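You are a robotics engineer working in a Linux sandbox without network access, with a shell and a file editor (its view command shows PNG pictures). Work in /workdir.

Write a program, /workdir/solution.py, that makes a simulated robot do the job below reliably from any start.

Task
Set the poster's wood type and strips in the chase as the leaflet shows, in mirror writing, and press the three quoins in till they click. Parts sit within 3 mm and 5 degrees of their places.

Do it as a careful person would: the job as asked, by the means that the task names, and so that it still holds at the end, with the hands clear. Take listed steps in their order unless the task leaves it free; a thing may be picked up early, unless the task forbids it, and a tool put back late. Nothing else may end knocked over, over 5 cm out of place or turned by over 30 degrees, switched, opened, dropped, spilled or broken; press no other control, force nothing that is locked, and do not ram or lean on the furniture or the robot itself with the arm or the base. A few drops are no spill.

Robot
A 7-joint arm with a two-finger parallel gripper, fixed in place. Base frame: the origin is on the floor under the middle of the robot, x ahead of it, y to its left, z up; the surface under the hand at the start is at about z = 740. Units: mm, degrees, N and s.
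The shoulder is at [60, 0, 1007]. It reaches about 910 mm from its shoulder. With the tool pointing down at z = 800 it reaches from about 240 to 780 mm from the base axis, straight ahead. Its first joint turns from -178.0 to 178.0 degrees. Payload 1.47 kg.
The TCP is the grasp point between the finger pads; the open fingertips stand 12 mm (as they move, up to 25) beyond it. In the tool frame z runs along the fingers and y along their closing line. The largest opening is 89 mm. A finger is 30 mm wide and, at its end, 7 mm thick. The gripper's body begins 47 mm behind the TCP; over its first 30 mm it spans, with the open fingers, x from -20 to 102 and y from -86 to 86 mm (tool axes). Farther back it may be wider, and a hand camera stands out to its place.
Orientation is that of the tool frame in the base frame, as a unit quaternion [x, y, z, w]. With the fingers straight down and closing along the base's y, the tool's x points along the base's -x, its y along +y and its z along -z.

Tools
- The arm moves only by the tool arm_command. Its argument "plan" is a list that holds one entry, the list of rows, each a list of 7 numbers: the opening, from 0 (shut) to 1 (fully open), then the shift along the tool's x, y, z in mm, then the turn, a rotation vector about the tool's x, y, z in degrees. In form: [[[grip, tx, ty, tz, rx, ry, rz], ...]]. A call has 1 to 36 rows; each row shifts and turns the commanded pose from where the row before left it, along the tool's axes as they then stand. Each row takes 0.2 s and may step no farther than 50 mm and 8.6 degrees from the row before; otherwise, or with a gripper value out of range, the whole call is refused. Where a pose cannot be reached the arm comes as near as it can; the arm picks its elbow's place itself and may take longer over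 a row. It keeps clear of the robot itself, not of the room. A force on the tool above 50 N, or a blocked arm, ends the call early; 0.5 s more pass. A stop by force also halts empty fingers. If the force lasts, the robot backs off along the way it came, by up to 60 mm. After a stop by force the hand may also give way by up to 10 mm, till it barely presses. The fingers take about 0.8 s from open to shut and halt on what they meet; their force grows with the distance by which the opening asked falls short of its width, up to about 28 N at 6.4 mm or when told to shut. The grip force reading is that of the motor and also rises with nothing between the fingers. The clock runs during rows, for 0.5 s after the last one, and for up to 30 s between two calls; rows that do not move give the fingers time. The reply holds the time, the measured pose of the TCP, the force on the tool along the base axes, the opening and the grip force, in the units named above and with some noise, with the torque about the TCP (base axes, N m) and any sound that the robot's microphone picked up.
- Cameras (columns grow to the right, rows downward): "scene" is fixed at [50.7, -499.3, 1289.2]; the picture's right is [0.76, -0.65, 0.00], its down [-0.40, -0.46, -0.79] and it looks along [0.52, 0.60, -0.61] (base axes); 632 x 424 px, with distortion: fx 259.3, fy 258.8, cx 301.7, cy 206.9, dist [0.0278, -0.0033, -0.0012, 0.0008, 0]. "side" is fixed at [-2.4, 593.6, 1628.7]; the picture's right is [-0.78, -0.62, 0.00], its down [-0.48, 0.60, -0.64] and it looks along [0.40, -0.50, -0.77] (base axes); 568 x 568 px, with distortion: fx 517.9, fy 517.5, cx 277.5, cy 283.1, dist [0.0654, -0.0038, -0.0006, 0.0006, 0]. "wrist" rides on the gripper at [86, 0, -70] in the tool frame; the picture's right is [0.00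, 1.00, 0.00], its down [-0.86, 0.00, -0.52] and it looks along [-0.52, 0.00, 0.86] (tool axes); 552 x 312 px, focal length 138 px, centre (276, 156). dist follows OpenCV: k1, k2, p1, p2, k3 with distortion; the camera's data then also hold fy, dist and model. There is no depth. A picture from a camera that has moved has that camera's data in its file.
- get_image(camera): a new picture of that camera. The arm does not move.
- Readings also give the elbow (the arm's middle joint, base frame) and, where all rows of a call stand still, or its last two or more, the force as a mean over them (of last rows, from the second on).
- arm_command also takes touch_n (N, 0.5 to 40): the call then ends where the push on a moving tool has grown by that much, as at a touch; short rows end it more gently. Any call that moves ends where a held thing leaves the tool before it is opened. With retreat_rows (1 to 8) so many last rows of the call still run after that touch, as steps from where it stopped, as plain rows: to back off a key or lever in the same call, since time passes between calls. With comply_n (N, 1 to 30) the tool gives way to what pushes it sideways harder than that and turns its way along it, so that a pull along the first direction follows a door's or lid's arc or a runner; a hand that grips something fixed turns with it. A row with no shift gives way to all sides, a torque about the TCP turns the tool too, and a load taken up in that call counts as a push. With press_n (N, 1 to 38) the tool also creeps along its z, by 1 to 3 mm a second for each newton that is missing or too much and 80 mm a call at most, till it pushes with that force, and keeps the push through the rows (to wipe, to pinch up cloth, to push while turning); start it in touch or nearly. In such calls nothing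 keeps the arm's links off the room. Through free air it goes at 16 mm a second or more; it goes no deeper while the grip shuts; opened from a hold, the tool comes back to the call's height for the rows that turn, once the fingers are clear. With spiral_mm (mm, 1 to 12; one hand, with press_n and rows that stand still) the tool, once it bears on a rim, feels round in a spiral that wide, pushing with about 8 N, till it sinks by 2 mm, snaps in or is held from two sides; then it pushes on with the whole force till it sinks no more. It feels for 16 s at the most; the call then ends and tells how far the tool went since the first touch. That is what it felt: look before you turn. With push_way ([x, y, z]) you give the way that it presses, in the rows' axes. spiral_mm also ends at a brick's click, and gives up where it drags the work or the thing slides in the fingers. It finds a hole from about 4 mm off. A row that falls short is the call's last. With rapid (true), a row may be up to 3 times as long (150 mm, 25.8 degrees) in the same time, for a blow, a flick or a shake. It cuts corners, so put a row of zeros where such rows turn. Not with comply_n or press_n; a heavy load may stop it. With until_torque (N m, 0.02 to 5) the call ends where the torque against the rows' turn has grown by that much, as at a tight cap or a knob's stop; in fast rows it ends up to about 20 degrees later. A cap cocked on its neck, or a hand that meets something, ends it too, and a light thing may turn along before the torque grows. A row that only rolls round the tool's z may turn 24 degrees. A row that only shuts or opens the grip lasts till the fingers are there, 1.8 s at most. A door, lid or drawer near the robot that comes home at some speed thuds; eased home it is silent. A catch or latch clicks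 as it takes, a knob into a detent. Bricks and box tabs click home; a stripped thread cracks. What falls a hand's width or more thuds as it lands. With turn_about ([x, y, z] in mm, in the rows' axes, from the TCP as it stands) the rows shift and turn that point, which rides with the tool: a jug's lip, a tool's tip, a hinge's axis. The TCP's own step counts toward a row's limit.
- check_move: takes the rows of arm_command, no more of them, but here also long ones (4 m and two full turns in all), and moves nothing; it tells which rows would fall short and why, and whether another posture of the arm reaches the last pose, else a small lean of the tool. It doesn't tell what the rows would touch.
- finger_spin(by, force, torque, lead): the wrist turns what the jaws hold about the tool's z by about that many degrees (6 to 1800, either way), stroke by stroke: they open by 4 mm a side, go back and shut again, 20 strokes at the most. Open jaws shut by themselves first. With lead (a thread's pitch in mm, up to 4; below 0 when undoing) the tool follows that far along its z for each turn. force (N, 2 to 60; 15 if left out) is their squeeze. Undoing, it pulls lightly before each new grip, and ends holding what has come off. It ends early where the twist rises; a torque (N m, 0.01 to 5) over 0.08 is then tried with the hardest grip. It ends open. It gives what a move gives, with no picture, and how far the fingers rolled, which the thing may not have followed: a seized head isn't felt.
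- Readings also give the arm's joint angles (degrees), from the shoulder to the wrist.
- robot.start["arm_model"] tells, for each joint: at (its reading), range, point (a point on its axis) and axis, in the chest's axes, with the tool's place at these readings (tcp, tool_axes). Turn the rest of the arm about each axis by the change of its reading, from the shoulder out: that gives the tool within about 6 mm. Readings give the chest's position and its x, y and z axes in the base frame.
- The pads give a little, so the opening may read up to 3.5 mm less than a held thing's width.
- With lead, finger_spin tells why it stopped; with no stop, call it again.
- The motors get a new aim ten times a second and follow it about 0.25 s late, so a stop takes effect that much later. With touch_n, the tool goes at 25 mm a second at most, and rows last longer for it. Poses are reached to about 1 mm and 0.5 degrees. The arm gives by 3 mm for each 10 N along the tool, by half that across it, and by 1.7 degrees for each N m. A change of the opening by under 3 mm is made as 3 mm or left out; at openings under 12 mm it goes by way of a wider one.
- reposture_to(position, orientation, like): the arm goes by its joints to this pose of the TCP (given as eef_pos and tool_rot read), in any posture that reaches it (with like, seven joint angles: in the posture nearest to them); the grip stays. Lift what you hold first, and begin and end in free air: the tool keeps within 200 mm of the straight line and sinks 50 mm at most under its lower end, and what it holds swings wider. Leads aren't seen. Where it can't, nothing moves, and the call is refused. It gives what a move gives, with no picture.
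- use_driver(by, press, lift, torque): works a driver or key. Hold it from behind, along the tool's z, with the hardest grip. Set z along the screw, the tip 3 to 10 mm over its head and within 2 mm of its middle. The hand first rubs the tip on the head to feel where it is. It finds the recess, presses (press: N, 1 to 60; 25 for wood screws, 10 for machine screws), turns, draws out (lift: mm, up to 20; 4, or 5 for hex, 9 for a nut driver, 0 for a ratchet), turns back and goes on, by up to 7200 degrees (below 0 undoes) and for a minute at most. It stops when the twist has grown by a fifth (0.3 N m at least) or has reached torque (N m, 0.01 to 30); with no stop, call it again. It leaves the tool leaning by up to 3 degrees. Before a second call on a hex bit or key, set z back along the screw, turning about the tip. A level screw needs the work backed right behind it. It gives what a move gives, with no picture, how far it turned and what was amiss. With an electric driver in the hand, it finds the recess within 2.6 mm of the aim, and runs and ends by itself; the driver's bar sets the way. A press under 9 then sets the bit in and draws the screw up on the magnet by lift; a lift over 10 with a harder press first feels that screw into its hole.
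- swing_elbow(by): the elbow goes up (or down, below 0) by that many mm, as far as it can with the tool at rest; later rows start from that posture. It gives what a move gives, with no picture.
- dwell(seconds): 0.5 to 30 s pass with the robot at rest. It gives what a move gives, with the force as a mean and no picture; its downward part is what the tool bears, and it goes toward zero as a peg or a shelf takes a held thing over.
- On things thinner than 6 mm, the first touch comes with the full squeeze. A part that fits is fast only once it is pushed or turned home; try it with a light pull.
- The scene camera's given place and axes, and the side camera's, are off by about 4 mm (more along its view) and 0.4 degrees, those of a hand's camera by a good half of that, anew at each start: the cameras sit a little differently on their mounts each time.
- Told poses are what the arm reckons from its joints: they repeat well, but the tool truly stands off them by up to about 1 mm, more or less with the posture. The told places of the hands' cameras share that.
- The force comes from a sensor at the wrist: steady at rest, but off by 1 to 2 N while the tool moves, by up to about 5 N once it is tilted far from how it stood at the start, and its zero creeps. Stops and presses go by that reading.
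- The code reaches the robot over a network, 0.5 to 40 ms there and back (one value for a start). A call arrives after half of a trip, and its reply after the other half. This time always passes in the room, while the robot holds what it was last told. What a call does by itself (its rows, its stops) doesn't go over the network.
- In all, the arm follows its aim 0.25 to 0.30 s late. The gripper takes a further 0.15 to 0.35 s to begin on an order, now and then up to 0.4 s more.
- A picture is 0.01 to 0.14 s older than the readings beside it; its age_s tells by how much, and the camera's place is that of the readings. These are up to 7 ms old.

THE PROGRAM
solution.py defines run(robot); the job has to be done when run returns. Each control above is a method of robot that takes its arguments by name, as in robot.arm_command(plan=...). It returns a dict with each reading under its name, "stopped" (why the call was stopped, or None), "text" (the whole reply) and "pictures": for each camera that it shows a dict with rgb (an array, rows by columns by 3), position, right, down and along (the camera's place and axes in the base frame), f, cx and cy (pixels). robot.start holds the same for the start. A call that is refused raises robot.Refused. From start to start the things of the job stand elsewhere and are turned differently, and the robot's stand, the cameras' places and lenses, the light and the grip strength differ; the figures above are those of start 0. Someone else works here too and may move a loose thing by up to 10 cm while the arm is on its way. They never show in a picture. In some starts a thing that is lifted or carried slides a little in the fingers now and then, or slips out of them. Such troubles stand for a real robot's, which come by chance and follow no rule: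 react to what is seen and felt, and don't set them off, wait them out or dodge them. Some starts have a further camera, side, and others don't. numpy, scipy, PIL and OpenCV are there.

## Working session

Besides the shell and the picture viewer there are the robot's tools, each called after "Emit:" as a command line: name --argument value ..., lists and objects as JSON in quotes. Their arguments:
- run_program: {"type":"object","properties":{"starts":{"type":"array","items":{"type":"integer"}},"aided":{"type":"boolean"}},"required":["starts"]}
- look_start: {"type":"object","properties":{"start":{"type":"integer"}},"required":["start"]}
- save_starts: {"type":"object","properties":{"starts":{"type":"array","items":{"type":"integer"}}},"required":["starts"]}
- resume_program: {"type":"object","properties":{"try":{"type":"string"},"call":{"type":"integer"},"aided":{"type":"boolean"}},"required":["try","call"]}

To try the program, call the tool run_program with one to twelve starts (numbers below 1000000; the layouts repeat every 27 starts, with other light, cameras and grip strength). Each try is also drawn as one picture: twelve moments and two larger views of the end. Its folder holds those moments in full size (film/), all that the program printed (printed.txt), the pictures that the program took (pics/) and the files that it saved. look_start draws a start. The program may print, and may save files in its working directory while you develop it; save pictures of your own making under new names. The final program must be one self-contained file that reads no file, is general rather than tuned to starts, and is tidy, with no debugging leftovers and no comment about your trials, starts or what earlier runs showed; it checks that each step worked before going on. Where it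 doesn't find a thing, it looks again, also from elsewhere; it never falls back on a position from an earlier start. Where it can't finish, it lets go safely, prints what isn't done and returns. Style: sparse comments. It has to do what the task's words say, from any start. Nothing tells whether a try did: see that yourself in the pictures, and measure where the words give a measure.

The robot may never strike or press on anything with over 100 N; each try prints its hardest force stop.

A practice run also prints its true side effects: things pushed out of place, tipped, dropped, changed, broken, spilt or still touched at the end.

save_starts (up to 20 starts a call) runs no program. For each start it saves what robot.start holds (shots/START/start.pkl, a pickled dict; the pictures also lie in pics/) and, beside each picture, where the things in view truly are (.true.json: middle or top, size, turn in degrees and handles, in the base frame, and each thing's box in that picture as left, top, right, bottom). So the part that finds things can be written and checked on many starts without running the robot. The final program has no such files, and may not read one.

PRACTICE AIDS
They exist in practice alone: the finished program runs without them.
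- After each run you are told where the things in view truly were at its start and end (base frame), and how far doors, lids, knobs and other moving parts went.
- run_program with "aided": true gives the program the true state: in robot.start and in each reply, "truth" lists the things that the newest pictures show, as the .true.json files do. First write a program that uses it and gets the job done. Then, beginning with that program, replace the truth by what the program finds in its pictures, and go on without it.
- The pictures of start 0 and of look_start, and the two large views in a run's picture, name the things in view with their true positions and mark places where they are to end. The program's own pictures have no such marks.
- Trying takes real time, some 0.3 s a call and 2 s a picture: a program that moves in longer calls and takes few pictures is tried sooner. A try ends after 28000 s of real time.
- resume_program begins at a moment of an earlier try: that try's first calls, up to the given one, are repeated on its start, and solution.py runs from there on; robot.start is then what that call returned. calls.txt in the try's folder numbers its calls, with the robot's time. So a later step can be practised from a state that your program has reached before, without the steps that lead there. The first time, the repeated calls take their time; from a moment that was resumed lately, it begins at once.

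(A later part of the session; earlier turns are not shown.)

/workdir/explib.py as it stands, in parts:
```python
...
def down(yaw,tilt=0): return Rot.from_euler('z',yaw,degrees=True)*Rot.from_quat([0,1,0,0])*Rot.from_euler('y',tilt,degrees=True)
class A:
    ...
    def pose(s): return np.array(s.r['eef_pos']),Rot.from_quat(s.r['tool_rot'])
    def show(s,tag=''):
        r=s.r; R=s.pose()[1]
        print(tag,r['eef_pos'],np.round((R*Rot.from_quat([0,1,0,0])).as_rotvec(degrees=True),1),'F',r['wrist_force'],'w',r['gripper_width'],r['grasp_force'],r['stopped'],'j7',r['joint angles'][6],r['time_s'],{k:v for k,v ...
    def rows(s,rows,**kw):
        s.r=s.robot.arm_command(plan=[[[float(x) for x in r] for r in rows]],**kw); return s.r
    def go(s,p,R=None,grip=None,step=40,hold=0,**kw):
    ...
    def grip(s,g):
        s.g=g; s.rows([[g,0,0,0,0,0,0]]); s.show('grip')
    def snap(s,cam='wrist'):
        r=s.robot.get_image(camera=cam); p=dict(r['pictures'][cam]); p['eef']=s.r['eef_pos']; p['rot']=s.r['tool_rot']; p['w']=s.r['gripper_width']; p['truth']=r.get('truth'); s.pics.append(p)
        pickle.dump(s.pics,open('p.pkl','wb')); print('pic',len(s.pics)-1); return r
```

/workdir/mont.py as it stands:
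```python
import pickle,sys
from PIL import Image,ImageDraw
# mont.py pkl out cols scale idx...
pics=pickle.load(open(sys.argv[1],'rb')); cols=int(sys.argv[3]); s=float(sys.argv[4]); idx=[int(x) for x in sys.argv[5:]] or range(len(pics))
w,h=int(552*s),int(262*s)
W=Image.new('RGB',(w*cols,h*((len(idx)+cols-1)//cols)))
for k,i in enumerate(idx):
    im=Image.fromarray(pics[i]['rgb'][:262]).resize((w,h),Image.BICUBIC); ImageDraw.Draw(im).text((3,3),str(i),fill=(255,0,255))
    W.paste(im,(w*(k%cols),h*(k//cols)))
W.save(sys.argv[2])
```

View /workdir/v/a.png

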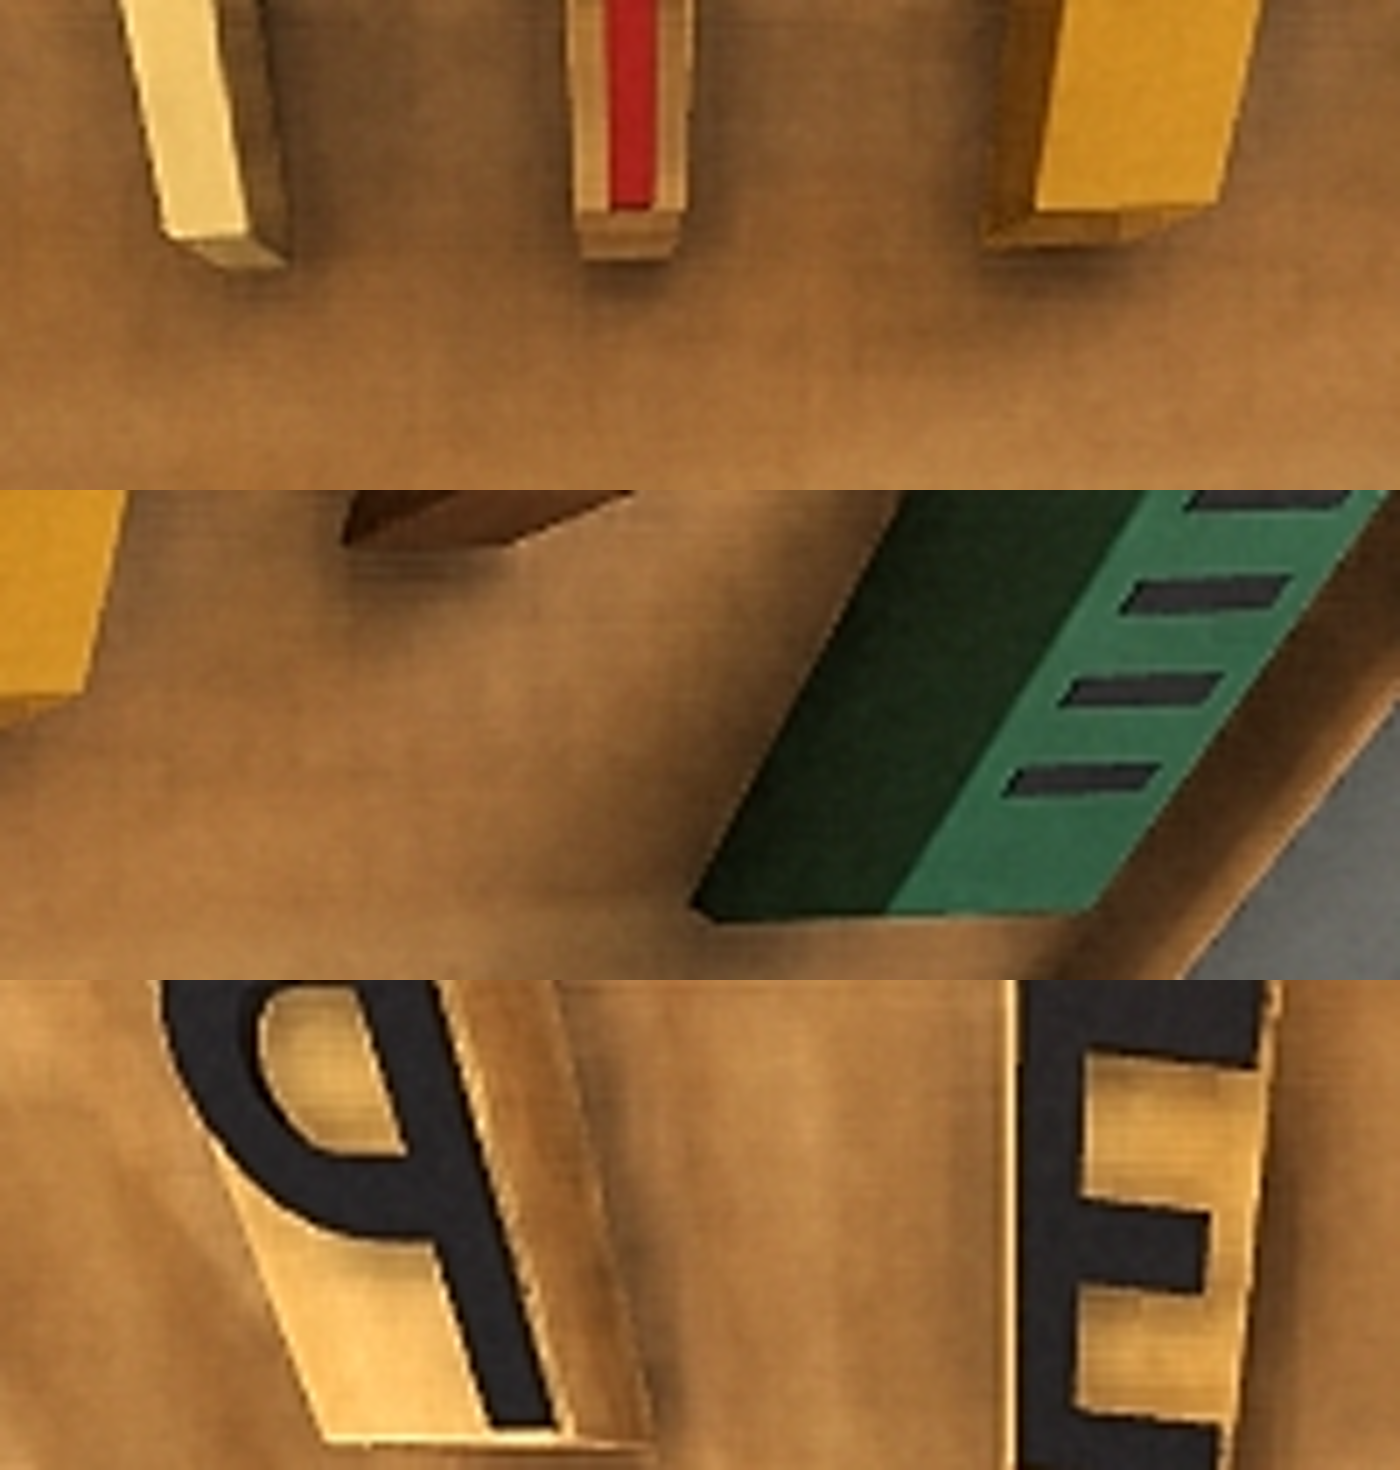

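```bash
cd /workdir; cat explib.py - > solution.py <<'E'
def run(robot):
    a=A(robot)
    C=np.array([434.65,12.98,0.]); yaw=161.07
    ex=np.array([np.cos(np.radians(yaw)),np.sin(np.radians(yaw)),0]); ey=np.array([-ex[1],ex[0],0])
    def L(u,v,z): return C+ex*u+ey*v+[0,0,z]
    a.go([450,-100,950],down(80))
    R=down(yaw)
    a.go(L(0,0,800),R)
    for k in range(3): a.go(L(0,0,800),R)
    for k in range(3): a.go(L(0,0,800),R,hold=2)
    for g in (1,.8,.6,.5,.4,.3,.2,.1,0):
        a.grip(g); a.go(L(0,0,775),R)
        a.go(L(0,0,752),R,step=1,touch_n=3)
        a.rows([[g,0,0,0,0,0,0]]*3); a.show('rest')
        if g in (1,0): print(a.r['text'])
        a.go(L(0,0,780),R)
    # quoin 1
    a.go(L(0,0,850),R,grip=.4)
    R=down(83.2+90+0); R=down(83.2)
    q=np.array([322.3,-283,0])
    a.go(q+[0,0,850],R); a.go(q+[0,0,800],R); a.go(q+[0,0,800],R); a.snap()
    a.go(q+[0,0,781],R,step=4,touch_n=5); a.go(q+[0,0,781],R); a.snap()
    a.grip(0); a.snap()
    a.go(q+[0,0,830],R); a.snap()
    R=down(yaw)
    s=L(36.4,-68.6,0)
    a.go(s+[0,0,830],R); a.go(s+[0,0,810],R);a.go(s+[0,0,810],R); a.snap()
    for z in (795,790,788,786,785,784,783,782,781):
        a.go(s+[0,0,z],R,step=1,touch_n=4,hold=0); 
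        if 'click' in a.r['text'] or a.r['stopped']: print(a.r['text'])
        if a.r['stopped']: break
    a.snap(); a.grip(.4); a.go(s+[0,0,830],R); a.snap(); a.grip(0)
    a.go(s+[0,0,795],R)
    a.go(s+[0,0,780],R,step=1,touch_n=3); print(a.r['text'])
    for k in range(12):
        a.rows([[0,0,0,1,0,0,0]]+[[0,0,0,0,0,0,0]]*2); a.show('press')
        if 'click' in a.r['text']: print(a.r['text'])
        if abs(a.r['wrist_force'][2])>38: break
    a.go(s+[0,0,830],R,grip=0); a.grip(1); a.snap()
    a.go(s+ex*80+[0,0,810],R); a.snap()
E
```

```text
(no output)
```

Emit:
run_program --starts '[0]'

```text
start 0: the program ran to its end; ended at 119 s after 98 calls; force stops 0; side effects: none; picture: runs/006_start0/film.png
truly, at the start (base frame, mm): poster chase middle [433.0, 14.0, 750.0], turned 161.0 degrees; poster letter o block middle [569.0, 279.0, 756.0], turned 48.0 degrees; poster letter p block middle [408.0, 326.0, 756.0], turned -90.0 degrees; poster letter e block middle [403.0, 252.0, 756.0], turned 85.0 degrees; poster letter n block middle [346.0, 429.0, 756.0], turned -35.0 degrees; hare cut block middle [487.0, 396.0, 756.0], turned -96.0 degrees; poster letter s block middle [414.0, 417.0, 756.0], turned 158.0 degrees; poster letter t block middle [338.0, 347.0, 756.0], turned 96.0 degrees; poster letter u block middle [482.0, 321.0, 756.0], turned -97.0 degrees; poster letter d block middle [477.0, 247.0, 756.0], turned -90.0 degrees; poster letter i block middle [329.0, 231.0, 756.0], turned 178.0 degrees; poster letter o block middle [668.0, 294.0, 752.0], turned -7.0 degrees; long furniture strip middle [686.0, -318.0, 748.0], turned 90.0 degrees; long furniture strip middle [419.0, -299.0, 752.0], turned -96.0 degrees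; dark furniture strip middle [544.0, -315.0, 752.0], turned -98.0 degrees; dark furniture strip middle [371.0, -293.0, 752.0], turned -98.0 degrees
truly, at the end (base frame, mm): poster chase middle [433.0, 14.0, 750.0], turned 161.0 degrees; poster letter o block middle [569.0, 279.0, 756.0], turned 48.0 degrees; poster letter p block middle [408.0, 326.0, 756.0], turned -90.0 degrees; poster letter e block middle [403.0, 252.0, 756.0], turned 85.0 degrees; poster letter n block middle [346.0, 429.0, 756.0], turned -35.0 degrees; hare cut block middle [487.0, 396.0, 756.0], turned -96.0 degrees; poster letter s block middle [414.0, 417.0, 756.0], turned 158.0 degrees; poster letter t block middle [338.0, 347.0, 756.0], turned 96.0 degrees; poster letter u block middle [482.0, 321.0, 756.0], turned -97.0 degrees; poster letter d block middle [477.0, 247.0, 756.0], turned -90.0 degrees; poster letter i block middle [329.0, 231.0, 756.0], turned 178.0 degrees; poster letter o block middle [668.0, 294.0, 752.0], turned -7.0 degrees; long furniture strip middle [686.0, -318.0, 748.0], turned 90.0 degrees; long furniture strip middle [419.0, -299.0, 752.0], turned -96.0 degrees; dark furniture strip middle [544.0, -315.0, 752.0], turned -98.0 degrees; dark furniture strip middle [371.0, -293.0, 752.0], turned -98.0 degrees
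2.5  89.7 795. ] [422.6, 89.5, 793.9] [  0.5   0.  161.4] F [-0.5, -0.1, -0.3] w 0.0 22.3 None j7 32.7 99.8 {}
[422.5  89.7 780. ] [422.8, 89.5, 792.0] [  0.3   0.  161.4] F [0.0, -0.5, 0.7] w 0.0 22.8 stopped in row 5: the force on the tool changed by as much as was asked; the commanded pose now lies on the row's line, as far along as the tool got j7 32.8 101.4 {}
time_s: 101.4
eef_pos: [422.8, 89.5, 792.0]
tool_rot: [0.987, -0.162, -0.002, 0.0]
wrist_force: [0.0, -0.5, 0.7]
ft_torque: [0.05, 0.0, 0.0]
gripper_width: 0.0
grasp_force: 22.8
joint angles: [3.2, 1.8, 10.6, 148.6, -0.4, 29.8, 32.8]
elbow: [120.1, 13.2, 1298.0]
joints allow a turn about the tool's z of: [140.0, -210.0]
chest position: [-0.1, -0.1, 1007.0]
chest axes: [[1.0, 0.0, 0.0], [0.0, 1.0, 0.0], [0.0, 0.0, 1.0]]
stopped in row 5: the force on the tool changed by as much as was asked; the commanded pose now lies on the row's line, as far along as the tool got
press [422.9, 89.6, 791.9] [  0.2  -0.2 161.2] F [-0.3, -0.4, 2.5] w 0.0 21.5 None j7 32.8 102.6 {}
press [423.5, 89.6, 791.8] [  0.2  -0.2 161.2] F [-0.8, -0.5, 5.0] w 0.0 22.0 None j7 32.9 103.8 {}
press [423.7, 89.7, 791.8] [  0.   -0.2 161.2] F [-0.2, -0.4, 6.7] w 0.0 21.9 None j7 32.9 105.0 {}
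press [423.7, 89.7, 791.7] [  0.   -0.2 161.2] F [-0.8, -0.8, 8.9] w 0.0 21.6 None j7 32.9 106.2 {}
press [423.9, 89.7, 791.7] [  0.   -0.2 161.4] F [-1.6, -1.0, 11.3] w 0.0 21.9 None j7 32.8 107.4 {}
press [424.0, 89.6, 791.7] [  0.   -0.2 161.4] F [-2.8, -1.3, 13.9] w 0.0 21.8 None j7 32.8 108.6 {}
press [424.1, 89.6, 791.7] [  0.   -0.2 161.4] F [-4.1, -1.5, 16.5] w 0.0 22.6 None j7 32.8 109.8 {}
press [424.1, 89.6, 791.7] [  0.2  -0.2 161.4] F [-5.1, -1.8, 18.8] w 0.0 22.0 None j7 32.8 110.9 {}
press [424.2, 89.6, 791.6] [  0.2  -0.2 161.4] F [-6.1, -2.0, 21.3] w 0.0 22.1 None j7 32.7 112.1 {}
press [424.3, 89.6, 791.5] [  0.2  -0.2 161.4] F [-7.1, -2.4, 23.6] w 0.0 21.7 None j7 32.7 113.3 {}
press [424.3, 89.6, 791.5] [  0.3  -0.2 161.4] F [-7.1, -2.4, 23.7] w 0.0 22.3 None j7 32.7 114.5 {}
press [423.6, 89.6, 790.6] [  0.   -0.2 161.4] F [-8.6, -2.6, 26.5] w 0.0 22.2 None j7 33.0 115.7 {'heard': 'snap'}
[422.5  89.7 830. ] [422.1, 90.0, 819.0] [  0.    0.3 160.8] F [0.6, 0.1, 0.4] w 0.0 22.7 None j7 32.7 116.6 {}
grip [421.3, 89.7, 819.1] [  0.2   0.3 161. ] F [0.1, -0.5, 0.2] w 88.8 0.1 None j7 32.5 118.4 {}
pic 7
[346.8 115.6 810. ] [347.1, 115.8, 810.5] [ -0.2   0.3 161. ] F [-0.6, -0.2, 0.2] w 88.8 0.0 None j7 36.7 119.4 {}
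pic 8
```

```bash
cd /workdir; cat runs/006_start0/printed.txt | grep -v -e '^chest' -e '^elbow' -e '^joint' -e '^tool_rot' -e '^time_s' -e '^eef_pos'; python3 mont.py runs/006_start0/p.pkl v/a.png 3 1.1
```

```text
[ 450. -100.  950.] [450.0, -99.7, 950.2] [-0.1  0.1 79.9] F [0.0, -0.3, -0.3] w 88.8 0.0 None j7 85.6 2.6 {}
[434.6  13.  800. ] [433.9, 13.9, 800.4] [  0.3   0.2 161.4] F [-0.3, -0.4, -0.1] w 88.8 0.1 None j7 20.8 5.4 {}
[434.6  13.  800. ] [435.5, 12.2, 800.4] [ -0.8  -0.2 160.7] F [-0.2, -0.4, 0.2] w 88.8 0.0 None j7 21.0 6.2 {}
[434.6  13.  800. ] [434.6, 12.9, 800.2] [  0.3   0.2 161.4] F [-0.1, 0.0, 0.0] w 88.8 0.1 None j7 20.8 7.0 {}
[434.6  13.  800. ] [434.6, 13.2, 799.4] [  0.3   0.2 161.2] F [0.0, -0.4, 0.1] w 88.8 0.0 None j7 20.8 7.8 {}
[434.6  13.  800. ] [434.3, 13.0, 800.1] [ -0.2  -0.5 160.7] F [-0.2, -0.1, -0.1] w 88.8 0.1 None j7 20.5 9.0 {}
[434.6  13.  800. ] [434.5, 13.1, 800.1] [  0.3   0.2 161.2] F [0.2, -0.3, -0.2] w 88.8 0.0 None j7 20.8 10.2 {}
[434.6  13.  800. ] [434.6, 13.1, 800.1] [ -0.7  -0.2 161.2] F [-0.3, -0.3, 0.0] w 88.8 0.0 None j7 20.7 11.4 {}
grip [434.6, 13.1, 800.1] [ -0.7  -0.2 161.2] F [-0.1, -0.2, 0.1] w 88.8 0.1 None j7 20.7 12.2 {}
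[434.6  13.  775. ] [434.5, 12.9, 774.6] [  0.3   0.2 160.7] F [0.0, 0.1, -0.1] w 88.8 0.0 None j7 21.9 12.9 {}
[434.6  13.  752. ] [435.2, 13.0, 757.5] [  0.2   0.2 161.2] F [-0.3, -0.3, 0.2] w 88.8 0.3 stopped in row 20: the force on the tool changed by as much as was asked; the commanded pose now lies on the row's line, as far along as the tool got j7 22.1 17.6 {}
rest [435.3, 13.1, 757.5] [  0.2   0.  161.2] F [0.1, -0.2, 0.2] w 88.8 0.0 None j7 22.0 18.8 {}
wrist_force: [0.1, -0.2, 0.2]
mean force: [-0.15, -0.34, 0.16]
ft_torque: [0.01, 0.04, -0.01]
gripper_width: 88.8
grasp_force: 0.0
[434.6  13.  780. ] [433.8, 12.9, 779.5] [ -0.2   0.  161.2] F [0.0, -0.4, -0.3] w 88.8 0.0 None j7 21.2 19.5 {}
grip [433.9, 12.9, 779.5] [ -0.2   0.  161.2] F [0.1, -0.1, -0.4] w 70.8 0.1 None j7 21.3 20.9 {}
[434.6  13.  775. ] [434.6, 12.4, 775.2] [  0.    0.  160.8] F [-0.2, -0.1, -0.1] w 70.8 0.1 None j7 21.8 21.7 {}
[434.6  13.  752. ] [434.9, 12.9, 763.9] [ -0.2   0.  160.8] F [0.0, 0.1, 0.3] w 70.8 0.6 stopped in row 14: the force on the tool changed by as much as was asked; the commanded pose now lies on the row's line, as far along as the tool got j7 22.3 25.1 {}
rest [434.9, 12.9, 763.9] [  0.    0.  160.8] F [0.0, 0.2, 0.0] w 70.8 0.3 None j7 22.2 26.2 {}
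[434.6  13.  780. ] [434.5, 12.6, 779.5] [ -0.2   0.  161.2] F [0.0, 0.0, -0.3] w 70.8 0.0 None j7 21.2 27.0 {}
grip [434.6, 12.6, 779.5] [ -0.2   0.  161.2] F [0.2, 0.0, -0.3] w 52.8 0.0 None j7 21.2 28.4 {}
[434.6  13.  775. ] [434.7, 12.7, 775.6] [ -0.2   0.  161.2] F [-0.2, -0.2, 0.1] w 52.8 0.1 None j7 21.3 29.2 {}
[434.6  13.  752. ] [434.8, 13.5, 767.5] [ -0.2   0.  161.2] F [0.0, -0.2, 0.3] w 52.8 0.0 stopped in row 10: the force on the tool changed by as much as was asked; the commanded pose now lies on the row's line, as far along as the tool got j7 21.7 31.8 {}
rest [434.7, 13.5, 767.5] [ -0.2   0.  161.2] F [-0.1, 0.0, 0.3] w 52.8 0.0 None j7 21.7 33.0 {}
[434.6  13.  780. ] [434.9, 12.5, 780.2] [  0.5  -0.3 160.8] F [-0.1, -0.2, -0.1] w 52.8 0.1 None j7 21.0 33.8 {}
grip [434.9, 12.5, 780.2] [  0.5  -0.3 160.8] F [-0.2, -0.3, 0.0] w 43.9 0.1 None j7 21.0 35.0 {}
[434.6  13.  775. ] [434.3, 13.5, 774.8] [ -0.2   0.  161.4] F [0.0, -0.3, -0.2] w 43.9 0.0 None j7 21.4 35.8 {}
[434.6  13.  752. ] [434.5, 13.6, 769.0] [ -0.2   0.  161.4] F [-0.1, -0.2, 0.3] w 43.9 0.1 stopped in row 8: the force on the tool changed by as much as was asked; the commanded pose now lies on the row's line, as far along as the tool got j7 21.7 37.9 {}
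rest [434.4, 13.6, 769.0] [ -0.2   0.  161.4] F [0.0, -0.2, 0.1] w 43.9 0.1 None j7 21.6 39.1 {}
[434.6  13.  780. ] [434.4, 12.1, 779.5] [ -0.2   0.  160.8] F [-0.3, -0.3, -0.3] w 43.9 0.0 None j7 21.6 39.9 {}
grip [434.6, 12.1, 779.6] [ -0.2   0.  160.8] F [0.0, -0.1, -0.3] w 36.0 0.0 None j7 21.6 41.1 {}
[434.6  13.  775. ] [434.6, 13.8, 775.2] [ -0.2   0.  161.4] F [0.0, -0.4, -0.2] w 36.0 0.0 None j7 21.5 41.9 {}
[434.6  13.  752. ] [434.5, 13.9, 769.8] [ -0.2   0.  161.4] F [-0.2, 0.0, 0.4] w 36.0 0.1 stopped in row 8: the force on the tool changed by as much as was asked; the commanded pose now lies on the row's line, as far along as the tool got j7 21.7 44.0 {}
rest [434.4, 13.9, 769.8] [ -0.2   0.  161.4] F [0.0, -0.1, 0.1] w 36.0 0.0 None j7 21.7 45.2 {}
[434.6  13.  780. ] [434.7, 12.7, 780.1] [ -0.2   0.  160.8] F [0.1, -0.2, -0.2] w 36.0 0.2 None j7 21.7 46.0 {}
grip [434.7, 12.7, 780.2] [ -0.2   0.  160.8] F [0.1, -0.1, -0.1] w 26.9 0.1 None j7 21.7 47.2 {}
[434.6  13.  775. ] [435.1, 12.5, 774.7] [  0.8   0.2 161.4] F [0.0, -0.3, -0.2] w 26.9 0.0 None j7 21.4 48.0 {}
[434.6  13.  752. ] [435.2, 12.8, 770.4] [  0.8   0.2 161.4] F [-0.2, -0.4, 0.3] w 26.9 0.0 stopped in row 7: the force on the tool changed by as much as was asked; the commanded pose now lies on the row's line, as far along as the tool got j7 21.6 49.9 {}
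rest [435.3, 12.8, 770.4] [  0.8   0.2 161.4] F [0.2, -0.6, 0.0] w 26.9 0.1 None j7 21.6 51.1 {}
[434.6  13.  780. ] [433.9, 13.1, 779.9] [ -0.7   0.  160.8] F [-0.3, -0.4, -0.2] w 26.9 0.0 None j7 21.8 51.9 {}
grip [433.8, 13.1, 779.9] [ -0.7   0.  160.8] F [-0.1, -0.4, -0.1] w 18.0 0.0 None j7 21.8 53.1 {}
[434.6  13.  775. ] [435.1, 12.1, 775.4] [  0.3   0.2 161.4] F [-0.2, -0.3, -0.1] w 18.0 0.1 None j7 21.4 53.9 {}
[434.6  13.  752. ] [435.4, 12.9, 770.6] [  0.3   0.2 161.4] F [0.3, -0.1, 0.5] w 18.0 0.1 stopped in row 7: the force on the tool changed by as much as was asked; the commanded pose now lies on the row's line, as far along as the tool got j7 21.7 55.7 {}
rest [435.5, 12.9, 770.6] [  0.3   0.2 161.4] F [0.3, 0.0, 0.1] w 18.0 0.0 None j7 21.6 56.9 {}
[434.6  13.  780. ] [433.5, 13.0, 779.6] [  0.   -0.5 160.8] F [0.2, -0.2, -0.3] w 18.0 0.0 None j7 21.0 57.7 {}
grip [433.5, 13.2, 779.9] [ -0.2  -0.3 160.8] F [0.0, -0.4, -0.5] w 7.9 0.1 None j7 21.3 58.9 {}
[434.6  13.  775. ] [435.2, 12.0, 775.3] [ -0.2  -0.3 160.8] F [0.1, 0.2, 0.1] w 7.9 0.1 None j7 21.3 59.7 {}
[434.6  13.  752. ] [435.5, 12.7, 770.3] [  0.2   0.3 161.2] F [0.0, -0.1, 0.0] w 7.9 0.0 stopped in row 7: the force on the tool changed by as much as was asked; the commanded pose now lies on the row's line, as far along as the tool got j7 21.9 61.7 {}
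rest [435.6, 12.7, 770.3] [  0.2   0.3 161.2] F [-0.1, -0.1, 0.2] w 7.9 0.2 None j7 21.9 62.9 {}
[434.6  13.  780. ] [433.6, 12.6, 779.6] [ -0.2  -0.5 160.8] F [0.1, -0.3, -0.4] w 7.9 0.0 None j7 21.2 63.7 {}
grip [433.6, 12.6, 779.7] [ -0.2  -0.5 160.8] F [-0.1, -0.5, -0.3] w 0.0 22.4 None j7 21.2 64.9 {}
[434.6  13.  775. ] [435.3, 13.0, 775.6] [  0.    0.3 161.4] F [0.0, -0.2, -0.1] w 0.0 23.0 None j7 21.8 65.7 {}
[434.6  13.  752. ] [435.3, 13.2, 769.6] [  0.    0.3 161.4] F [0.4, -0.1, -0.1] w 0.0 22.5 stopped in row 8: the force on the tool changed by as much as was asked; the commanded pose now lies on the row's line, as far along as the tool got j7 22.0 67.8 {}
rest [435.4, 13.3, 769.6] [  0.    0.3 161.4] F [0.2, -0.1, -0.1] w 0.0 22.5 None j7 21.9 69.0 {}
wrist_force: [0.2, -0.1, -0.1]
mean force: [0.2, -0.12, -0.01]
ft_torque: [0.02, 0.02, 0.0]
gripper_width: 0.0
grasp_force: 22.5
[434.6  13.  780. ] [434.5, 13.2, 779.6] [ -0.2  -0.3 160.8] F [-0.1, -0.1, 0.1] w 0.0 22.4 None j7 21.3 69.8 {}
[434.6  13.  850. ] [434.6, 12.8, 850.5] [  0.2   0.3 161.2] F [0.0, -0.3, -0.1] w 36.0 0.0 None j7 20.4 71.4 {}
[ 322.3 -283.   850. ] [322.5, -282.3, 848.5] [-0.1  0.1 83.4] F [-0.1, -0.5, 0.0] w 36.0 0.0 None j7 51.4 74.8 {}
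[ 322.3 -283.   800. ] [322.4, -283.2, 800.6] [ 0.1 -0.6 82.8] F [0.1, -0.3, 0.4] w 36.0 0.0 None j7 48.1 75.8 {}
[ 322.3 -283.   800. ] [322.3, -283.8, 800.5] [-0.   0.1 83.4] F [-0.1, -0.1, 0.0] w 36.0 0.2 None j7 48.6 77.4 {}
pic 0
[ 322.3 -283.   781. ] [322.0, -282.5, 780.2] [-0.   0.1 83.4] F [0.2, -0.5, 0.2] w 36.0 0.0 None j7 47.2 79.0 {}
[ 322.3 -283.   781. ] [322.2, -282.6, 781.4] [-0.   0.1 83. ] F [0.1, -0.4, 0.1] w 36.0 0.1 None j7 47.7 79.9 {}
pic 1
grip [322.2, -282.5, 781.5] [-0.   0.1 83. ] F [0.0, -0.2, 0.3] w 19.7 28.3 None j7 47.8 81.3 {}
pic 2
[ 322.3 -283.   830. ] [321.9, -283.2, 830.1] [-0.  -0.3 83.4] F [0.3, -0.6, -0.8] w 19.7 28.4 None j7 49.8 82.4 {}
pic 3
[422.5  89.7 830. ] [423.4, 89.8, 829.1] [ -0.5   0.  161. ] F [0.0, -0.6, -0.5] w 19.7 28.4 None j7 31.8 85.2 {}
[422.5  89.7 810. ] [422.5, 89.5, 810.3] [  0.7   0.  161. ] F [-0.2, -0.3, -0.5] w 19.7 27.8 None j7 32.4 86.0 {}
[422.5  89.7 810. ] [422.0, 89.5, 809.3] [ -0.2   0.5 161. ] F [-0.2, -0.4, -0.6] w 19.7 27.5 None j7 33.1 86.8 {}
pic 4
[422.5  89.7 795. ] [422.2, 89.7, 794.5] [ -0.3  -0.2 161. ] F [-0.1, -0.3, -0.6] w 19.7 27.7 None j7 33.1 90.4 {}
[422.5  89.7 790. ] [422.7, 89.3, 790.0] [  0.2  -0.5 161. ] F [-0.2, -0.1, -0.6] w 19.7 28.0 None j7 32.5 92.0 {}
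[422.5  89.7 788. ] [422.7, 89.4, 787.6] [  0.    0.3 161.4] F [0.1, -0.2, -0.4] w 19.7 28.0 None j7 33.6 93.2 {}
[422.5  89.7 786. ] [421.9, 90.3, 786.6] [ -0.2   0.5 161. ] F [-0.4, -0.5, -0.5] w 19.7 27.9 None j7 34.3 94.2 {}
[422.5  89.7 785. ] [422.2, 89.9, 786.6] [  0.3  -0.2 161.2] F [-0.1, -0.8, 0.5] w 19.7 27.9 stopped in row 2: the force on the tool changed by as much as was asked; the commanded pose now lies on the row's line, as far along as the tool got j7 33.2 95.2 {}
wrist_force: [-0.1, -0.8, 0.5]
ft_torque: [0.05, 0.01, -0.01]
gripper_width: 19.7
grasp_force: 27.9
stopped in row 2: the force on the tool changed by as much as was asked; the commanded pose now lies on the row's line, as far along as the tool got
pic 5
grip [422.2, 89.9, 786.6] [  0.3  -0.2 161.2] F [0.1, -0.5, 0.0] w 35.5 0.0 None j7 33.2 96.7 {}
[422.5  89.7 830. ] [422.0, 89.9, 830.4] [ -0.3  -0.2 161.1] F [-0.2, -0.5, -0.1] w 35.5 0.1 None j7 31.7 97.6 {}
pic 6
grip [422.1, 90.0, 830.4] [ -0.3  -0.2 160.5] F [-0.2, -0.4, 0.1] w 0.0 22.3 None j7 32.2 99.0 {}
[422.5  89.7 795. ] [422.6, 89.5, 793.9] [  0.5   0.  161.4] F [-0.5, -0.1, -0.3] w 0.0 22.3 None j7 32.7 99.8 {}
[422.5  89.7 780. ] [422.8, 89.5, 792.0] [  0.3   0.  161.4] F [0.0, -0.5, 0.7] w 0.0 22.8 stopped in row 5: the force on the tool changed by as much as was asked; the commanded pose now lies on the row's line, as far along as the tool got j7 32.8 101.4 {}
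wrist_force: [0.0, -0.5, 0.7]
ft_torque: [0.05, 0.0, 0.0]
gripper_width: 0.0
grasp_force: 22.8
stopped in row 5: the force on the tool changed by as much as was asked; the commanded pose now lies on the row's line, as far along as the tool got
press [422.9, 89.6, 791.9] [  0.2  -0.2 161.2] F [-0.3, -0.4, 2.5] w 0.0 21.5 None j7 32.8 102.6 {}
press [423.5, 89.6, 791.8] [  0.2  -0.2 161.2] F [-0.8, -0.5, 5.0] w 0.0 22.0 None j7 32.9 103.8 {}
press [423.7, 89.7, 791.8] [  0.   -0.2 161.2] F [-0.2, -0.4, 6.7] w 0.0 21.9 None j7 32.9 105.0 {}
press [423.7, 89.7, 791.7] [  0.   -0.2 161.2] F [-0.8, -0.8, 8.9] w 0.0 21.6 None j7 32.9 106.2 {}
press [423.9, 89.7, 791.7] [  0.   -0.2 161.4] F [-1.6, -1.0, 11.3] w 0.0 21.9 None j7 32.8 107.4 {}
press [424.0, 89.6, 791.7] [  0.   -0.2 161.4] F [-2.8, -1.3, 13.9] w 0.0 21.8 None j7 32.8 108.6 {}
press [424.1, 89.6, 791.7] [  0.   -0.2 161.4] F [-4.1, -1.5, 16.5] w 0.0 22.6 None j7 32.8 109.8 {}
press [424.1, 89.6, 791.7] [  0.2  -0.2 161.4] F [-5.1, -1.8, 18.8] w 0.0 22.0 None j7 32.8 110.9 {}
press [424.2, 89.6, 791.6] [  0.2  -0.2 161.4] F [-6.1, -2.0, 21.3] w 0.0 22.1 None j7 32.7 112.1 {}
press [424.3, 89.6, 791.5] [  0.2  -0.2 161.4] F [-7.1, -2.4, 23.6] w 0.0 21.7 None j7 32.7 113.3 {}
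press [424.3, 89.6, 791.5] [  0.3  -0.2 161.4] F [-7.1, -2.4, 23.7] w 0.0 22.3 None j7 32.7 114.5 {}
press [423.6, 89.6, 790.6] [  0.   -0.2 161.4] F [-8.6, -2.6, 26.5] w 0.0 22.2 None j7 33.0 115.7 {'heard': 'snap'}
[422.5  89.7 830. ] [422.1, 90.0, 819.0] [  0.    0.3 160.8] F [0.6, 0.1, 0.4] w 0.0 22.7 None j7 32.7 116.6 {}
grip [421.3, 89.7, 819.1] [  0.2   0.3 161. ] F [0.1, -0.5, 0.2] w 88.8 0.1 None j7 32.5 118.4 {}
pic 7
[346.8 115.6 810. ] [347.1, 115.8, 810.5] [ -0.2   0.3 161. ] F [-0.6, -0.2, 0.2] w 88.8 0.0 None j7 36.7 119.4 {}
pic 8
```

View /workdir/v/a.png

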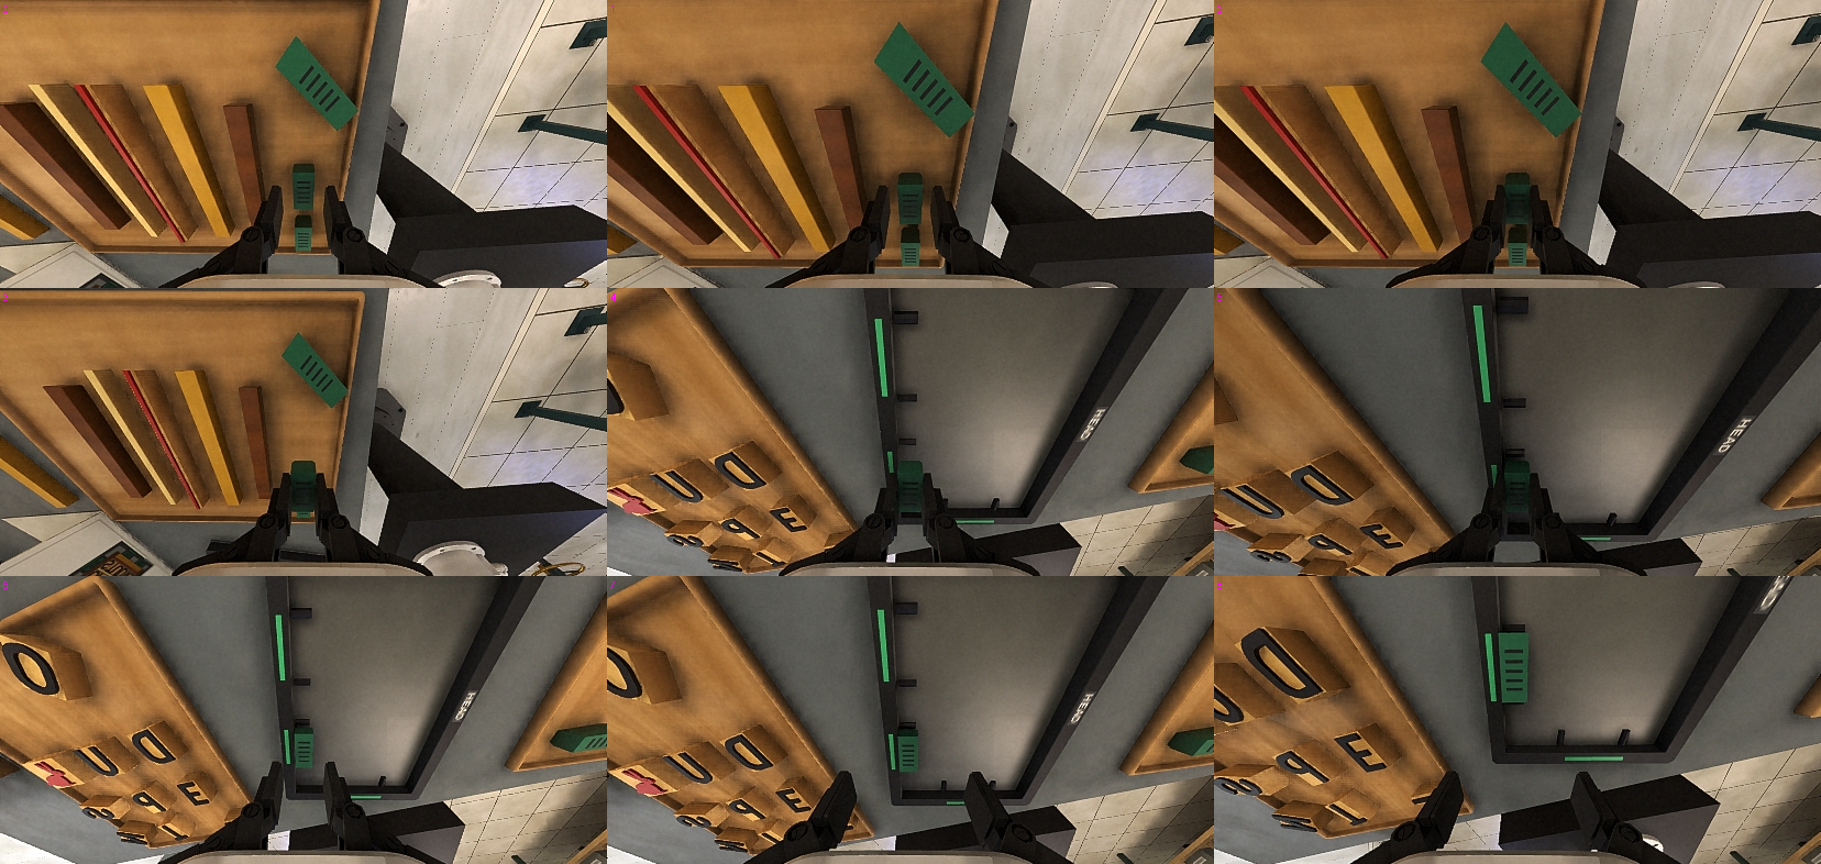

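```bash
cd /workdir; cat explib.py - > solution.py <<'E'
def run(robot):
    a=A(robot); rng=np.random.default_rng(0); log=[]
    P,R=a.pose()
    def mv(p,Rn,step=40,hold=0,**kw):
        nonlocal P,R
        p=np.array(p,float); rv=(R.inv()*Rn).as_rotvec(degrees=True)
        n=int(max(1,np.ceil(np.linalg.norm(p-P)/step),np.ceil(np.linalg.norm(rv)/8)))
        rows=[];Rk=R
        for k in range(n):
            rows.append([.5,*Rk.inv().apply((p-P)/n),*(rv/n)]); Rk=Rk*Rot.from_rotvec(rv/n,degrees=True)
        a.rows(rows+[[.5,0,0,0,0,0,0]]*hold,**kw); d=p-P; P,R=p,Rn
        m,Rm=a.pose(); log.append((p,Rn.as_quat(),a.r['eef_pos'],a.r['tool_rot'],a.r['joint angles']))
        print('d',np.round(d,1),'e',np.round(m-p,1),np.round((Rm*Rn.inv()).as_rotvec(degrees=True),1),a.r['joint angles'])
    mv([450,-100,950],down(80)); D=down(161)
    mv([520,60,850],D); mv([520,60,850],D); 
    for z in (820,805,795,790,800,810,800,790): mv([520,60,z],D)
    for k in range(4): mv(P+[.3,0,0],D)
    for k in range(4): mv(P+[-.3,0,0],D)
    for k in range(4): mv(P+[0,.3,0],D)
    for k in range(4): mv(P+[0,-.3,0],D)
    for k in range(3): mv(P+[0,3,0],D)
    for k in range(3): mv(P+[0,-3,0],D,step=1)
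    for k in range(3): mv(P+[3,0,0],D,step=1,hold=3)
    for y in (161.2,161.4,161.6,161.4,161.2,161): mv(P,down(y))
    print(robot.check_move(plan=[[[.5,0,0,-100,0,0,0],[.5,0,0,0,0,0,170],[.5,-500,0,0,0,0,0]]]))
    pickle.dump(log,open('log.pkl','wb'))
E
```

```text
(no output)
```

Emit:
run_program --starts '[0]' --aided true

```text
start 0: the program ran to its end; ended at 41 s after 43 calls; force stops 0; side effects: none; picture: runs/007_start0/film.png
truly, at the start (base frame, mm): poster chase middle [433.0, 14.0, 750.0], turned 161.0 degrees; poster letter o block middle [569.0, 279.0, 756.0], turned 48.0 degrees; poster letter p block middle [408.0, 326.0, 756.0], turned -90.0 degrees; poster letter e block middle [403.0, 252.0, 756.0], turned 85.0 degrees; poster letter n block middle [346.0, 429.0, 756.0], turned -35.0 degrees; hare cut block middle [487.0, 396.0, 756.0], turned -96.0 degrees; poster letter s block middle [414.0, 417.0, 756.0], turned 158.0 degrees; poster letter t block middle [338.0, 347.0, 756.0], turned 96.0 degrees; poster letter u block middle [482.0, 321.0, 756.0], turned -97.0 degrees; poster letter d block middle [477.0, 247.0, 756.0], turned -90.0 degrees; poster letter i block middle [329.0, 231.0, 756.0], turned 178.0 degrees; poster letter o block middle [668.0, 294.0, 752.0], turned -7.0 degrees; long furniture strip middle [686.0, -318.0, 748.0], turned 90.0 degrees; long furniture strip middle [419.0, -299.0, 752.0], turned -96.0 degrees; dark furniture strip middle [544.0, -315.0, 752.0], turned -98.0 degrees; dark furniture strip middle [371.0, -293.0, 752.0], turned -98.0 degrees
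truly, at the end (base frame, mm): poster chase middle [433.0, 14.0, 750.0], turned 161.0 degrees; poster letter o block middle [569.0, 279.0, 756.0], turned 48.0 degrees; poster letter p block middle [408.0, 326.0, 756.0], turned -90.0 degrees; poster letter e block middle [403.0, 252.0, 756.0], turned 85.0 degrees; poster letter n block middle [346.0, 429.0, 756.0], turned -35.0 degrees; hare cut block middle [487.0, 396.0, 756.0], turned -96.0 degrees; poster letter s block middle [414.0, 417.0, 756.0], turned 158.0 degrees; poster letter t block middle [338.0, 347.0, 756.0], turned 96.0 degrees; poster letter u block middle [482.0, 321.0, 756.0], turned -97.0 degrees; poster letter d block middle [477.0, 247.0, 756.0], turned -90.0 degrees; poster letter i block middle [329.0, 231.0, 756.0], turned 178.0 degrees; poster letter o block middle [668.0, 294.0, 752.0], turned -7.0 degrees; long furniture strip middle [686.0, -318.0, 748.0], turned 90.0 degrees; long furniture strip middle [419.0, -299.0, 752.0], turned -96.0 degrees; dark furniture strip middle [544.0, -315.0, 752.0], turned -98.0 degrees; dark furniture strip middle [371.0, -293.0, 752.0], turned -98.0 degrees
 mm and 0.0 degrees; no clear posture reaches the last pose from here)', 'truth': [{'name': 'poster chase', 'centre': [433.0, 14.0, 750.0], 'size': [245.0, 185.0, 21.0], 'yaw': 161.0, 'tilt': 0, 'foot_top_z': [740.0, 761.0]}, {'name': 'poster letter o block', 'centre': [569.0, 279.0, 756.0], 'size': [32.0, 42.0, 23.0], 'yaw': 48.0, 'tilt': 0, 'foot_top_z': [744.0, 767.0]}, {'name': 'poster letter p block', 'centre': [408.0, 326.0, 756.0], 'size': [28.0, 42.0, 23.0], 'yaw': -90.0, 'tilt': 0, 'foot_top_z': [744.0, 767.0]}, {'name': 'poster letter e block', 'centre': [403.0, 252.0, 756.0], 'size': [25.0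, 42.0, 23.0], 'yaw': 85.0, 'tilt': 0, 'foot_top_z': [744.0, 767.0]}, {'name': 'poster letter n block', 'centre': [346.0, 429.0, 756.0], 'size': [31.0, 42.0, 23.0], 'yaw': -35.0, 'tilt': 0, 'foot_top_z': [744.0, 767.0]}, {'name': 'hare cut block', 'centre': [487.0, 396.0, 756.0], 'size': [46.0, 42.0, 23.0], 'yaw': -96.0, 'tilt': 0, 'foot_top_z': [744.0, 767.0]}, {'name': 'poster letter s block', 'centre': [414.0, 417.0, 756.0], 'size': [28.0, 42.0, 23.0], 'yaw': 158.0, 'tilt': 0, 'foot_top_z': [744.0, 767.0]}, {'name': 'poster letter t block', 'centre': [338.0, 347.0, 756.0], 'size': [27.0, 42.0, 23.0], 'yaw': 96.0, 'tilt': 0, 'foot_top_z': [744.0, 767.0]}, {'name': 'poster letter u block', 'centre': [482.0, 321.0, 756.0], 'size': [30.0, 42.0, 23.0], 'yaw': -97.0, 'tilt': 0, 'foot_top_z': [744.0, 767.0]}, {'name': 'poster letter d block', 'centre': [477.0, 247.0, 756.0], 'size': [30.0, 42.0, 23.0], 'yaw': -90.0, 'tilt': 0, 'foot_top_z': [744.0, 767.0]}, {'name': 'poster letter i block', 'centre': [329.0, 231.0, 756.0], 'size': [14.0, 42.0, 23.0], 'yaw': 178.0, 'tilt': 0, 'foot_top_z': [744.0, 767.0]}, {'name': 'poster letter o block', 'centre': [668.0, 294.0, 752.0], 'size': [32.0, 42.0, 23.0], 'yaw': -7.0, 'tilt': 0, 'foot_top_z': [740.0, 763.0]}, {'name': 'long furniture strip', 'centre': [686.0, -318.0, 748.0], 'size': [162.0, 17.0, 16.0], 'yaw': 90.0, 'tilt': 0, 'foot_top_z': [740.0, 756.0]}, {'name': 'long furniture strip', 'centre': [419.0, -299.0, 752.0], 'size': [162.0, 17.0, 16.0], 'yaw': -96.0, 'tilt': 0, 'foot_top_z': [744.0, 760.0]}, {'name': 'dark furniture strip', 'centre': [544.0, -315.0, 752.0], 'size': [137.0, 17.0, 16.0], 'yaw': -98.0, 'tilt': 0, 'foot_top_z': [744.0, 760.0]}, {'name': 'dark furniture strip', 'centre': [371.0, -293.0, 752.0], 'size': [137.0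, 17.0, 16.0], 'yaw': -98.0, 'tilt': 0, 'foot_top_z': [744.0, 760.0]}], 'pictures': {}}
```

```bash
cd /workdir; head -24 runs/007_start0/printed.txt
```

```text
d [-36.5 121.6 -39.8] e [0.3 0.3 0.3] [-0.2  0.   0.2] [-16.0, -11.6, 1.6, 132.2, 0.2, 59.4, 85.3]
d [  70.  160. -100.] e [-0.2  0.4  0.4] [-0.1  0.1 -0.2] [-3.0, 8.5, 10.7, 127.5, -2.3, 44.3, 28.4]
d [0. 0. 0.] e [-0.5  0.2  0.3] [-0.1  0.1 -0.3] [-3.1, 8.4, 10.7, 127.6, -2.3, 44.2, 28.5]
d [  0.   0. -30.] e [-0.2 -0.4 -0.5] [-0.  -0.   0.2] [-2.8, 12.0, 10.3, 129.0, -3.4, 39.2, 28.7]
d [  0.   0. -15.] e [-0.7  0.5  0.2] [-0.  -0.   0.2] [-2.6, 13.8, 10.1, 129.5, -4.0, 37.0, 29.2]
d [  0.   0. -10.] e [-0.6  0.2  0. ] [-0.  -0.   0.2] [-2.4, 15.1, 9.8, 129.8, -4.4, 35.4, 29.5]
d [ 0.  0. -5.] e [-0.8  0.  -0.3] [-0.  -0.   0.2] [-2.4, 15.8, 9.7, 129.9, -4.6, 34.6, 29.6]
d [ 0.  0. 10.] e [-0.4  0.5 -0.4] [-0.  -0.1  0.2] [-2.4, 14.6, 9.9, 129.6, -4.2, 36.0, 29.4]
d [ 0.  0. 10.] e [-0.5  0.5 -0.1] [-0.  -0.1  0.2] [-2.6, 13.1, 10.1, 129.4, -3.7, 37.6, 29.0]
d [  0.   0. -10.] e [-0.3 -0.1 -0.1] [-0.  -0.   0.2] [-2.4, 14.5, 9.8, 129.6, -4.2, 36.1, 29.3]
d [  0.   0. -10.] e [-0.4 -0.2  0. ] [-0.  -0.   0.2] [-2.3, 15.9, 9.6, 129.8, -4.6, 34.6, 29.5]
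d [0.3 0.  0. ] e [-0.8  0.2  0.2] [-0.  -0.   0.2] [-2.2, 15.8, 9.6, 129.9, -4.6, 34.6, 29.6]
d [0.3 0.  0. ] e [-0.3 -0.7  0.2] [-0.  -0.   0.2] [-2.3, 15.9, 9.6, 129.7, -4.6, 34.7, 29.5]
d [0.3 0.  0. ] e [0.1 0.  0.2] [-0.  -0.   0.2] [-2.2, 16.0, 9.6, 129.5, -4.6, 34.7, 29.6]
d [0.3 0.  0. ] e [-0.1 -0.1  0.2] [-0.  -0.   0.2] [-2.2, 16.0, 9.6, 129.5, -4.6, 34.7, 29.6]
d [-0.3  0.   0. ] e [ 0.2 -0.1  0.3] [-0.  -0.   0.2] [-2.2, 16.0, 9.6, 129.5, -4.6, 34.7, 29.6]
d [-0.3  0.   0. ] e [ 0.5 -0.1  0.2] [-0.  -0.   0.2] [-2.2, 16.0, 9.6, 129.5, -4.6, 34.7, 29.6]
d [-0.3  0.   0. ] e [-0.6 -0.1  0.3] [-0.  -0.   0.2] [-2.3, 15.8, 9.6, 129.9, -4.6, 34.6, 29.6]
d [-0.3  0.   0. ] e [-0.3 -0.1  0.3] [-0.  -0.   0.2] [-2.3, 15.8, 9.6, 129.8, -4.6, 34.6, 29.6]
d [0.  0.3 0. ] e [-0.4 -0.4  0.2] [-0.  -0.   0.2] [-2.3, 15.8, 9.6, 129.8, -4.6, 34.6, 29.6]
d [0.  0.3 0. ] e [0.4 0.2 0.2] [-0.  -0.   0.2] [-2.2, 15.9, 9.6, 129.7, -4.6, 34.7, 29.7]
d [0.  0.3 0. ] e [ 0.4 -0.1  0.1] [-0.  -0.   0.2] [-2.2, 15.9, 9.6, 129.7, -4.6, 34.7, 29.7]
d [0.  0.3 0. ] e [-0.8  0.2  0.2] [-0.  -0.   0.2] [-2.1, 15.8, 9.6, 129.8, -4.6, 34.6, 29.8]
d [ 0.  -0.3  0. ] e [-0.7  0.4  0.2] [-0.  -0.   0.2] [-2.1, 15.8, 9.6, 129.8, -4.6, 34.6, 29.8]
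```

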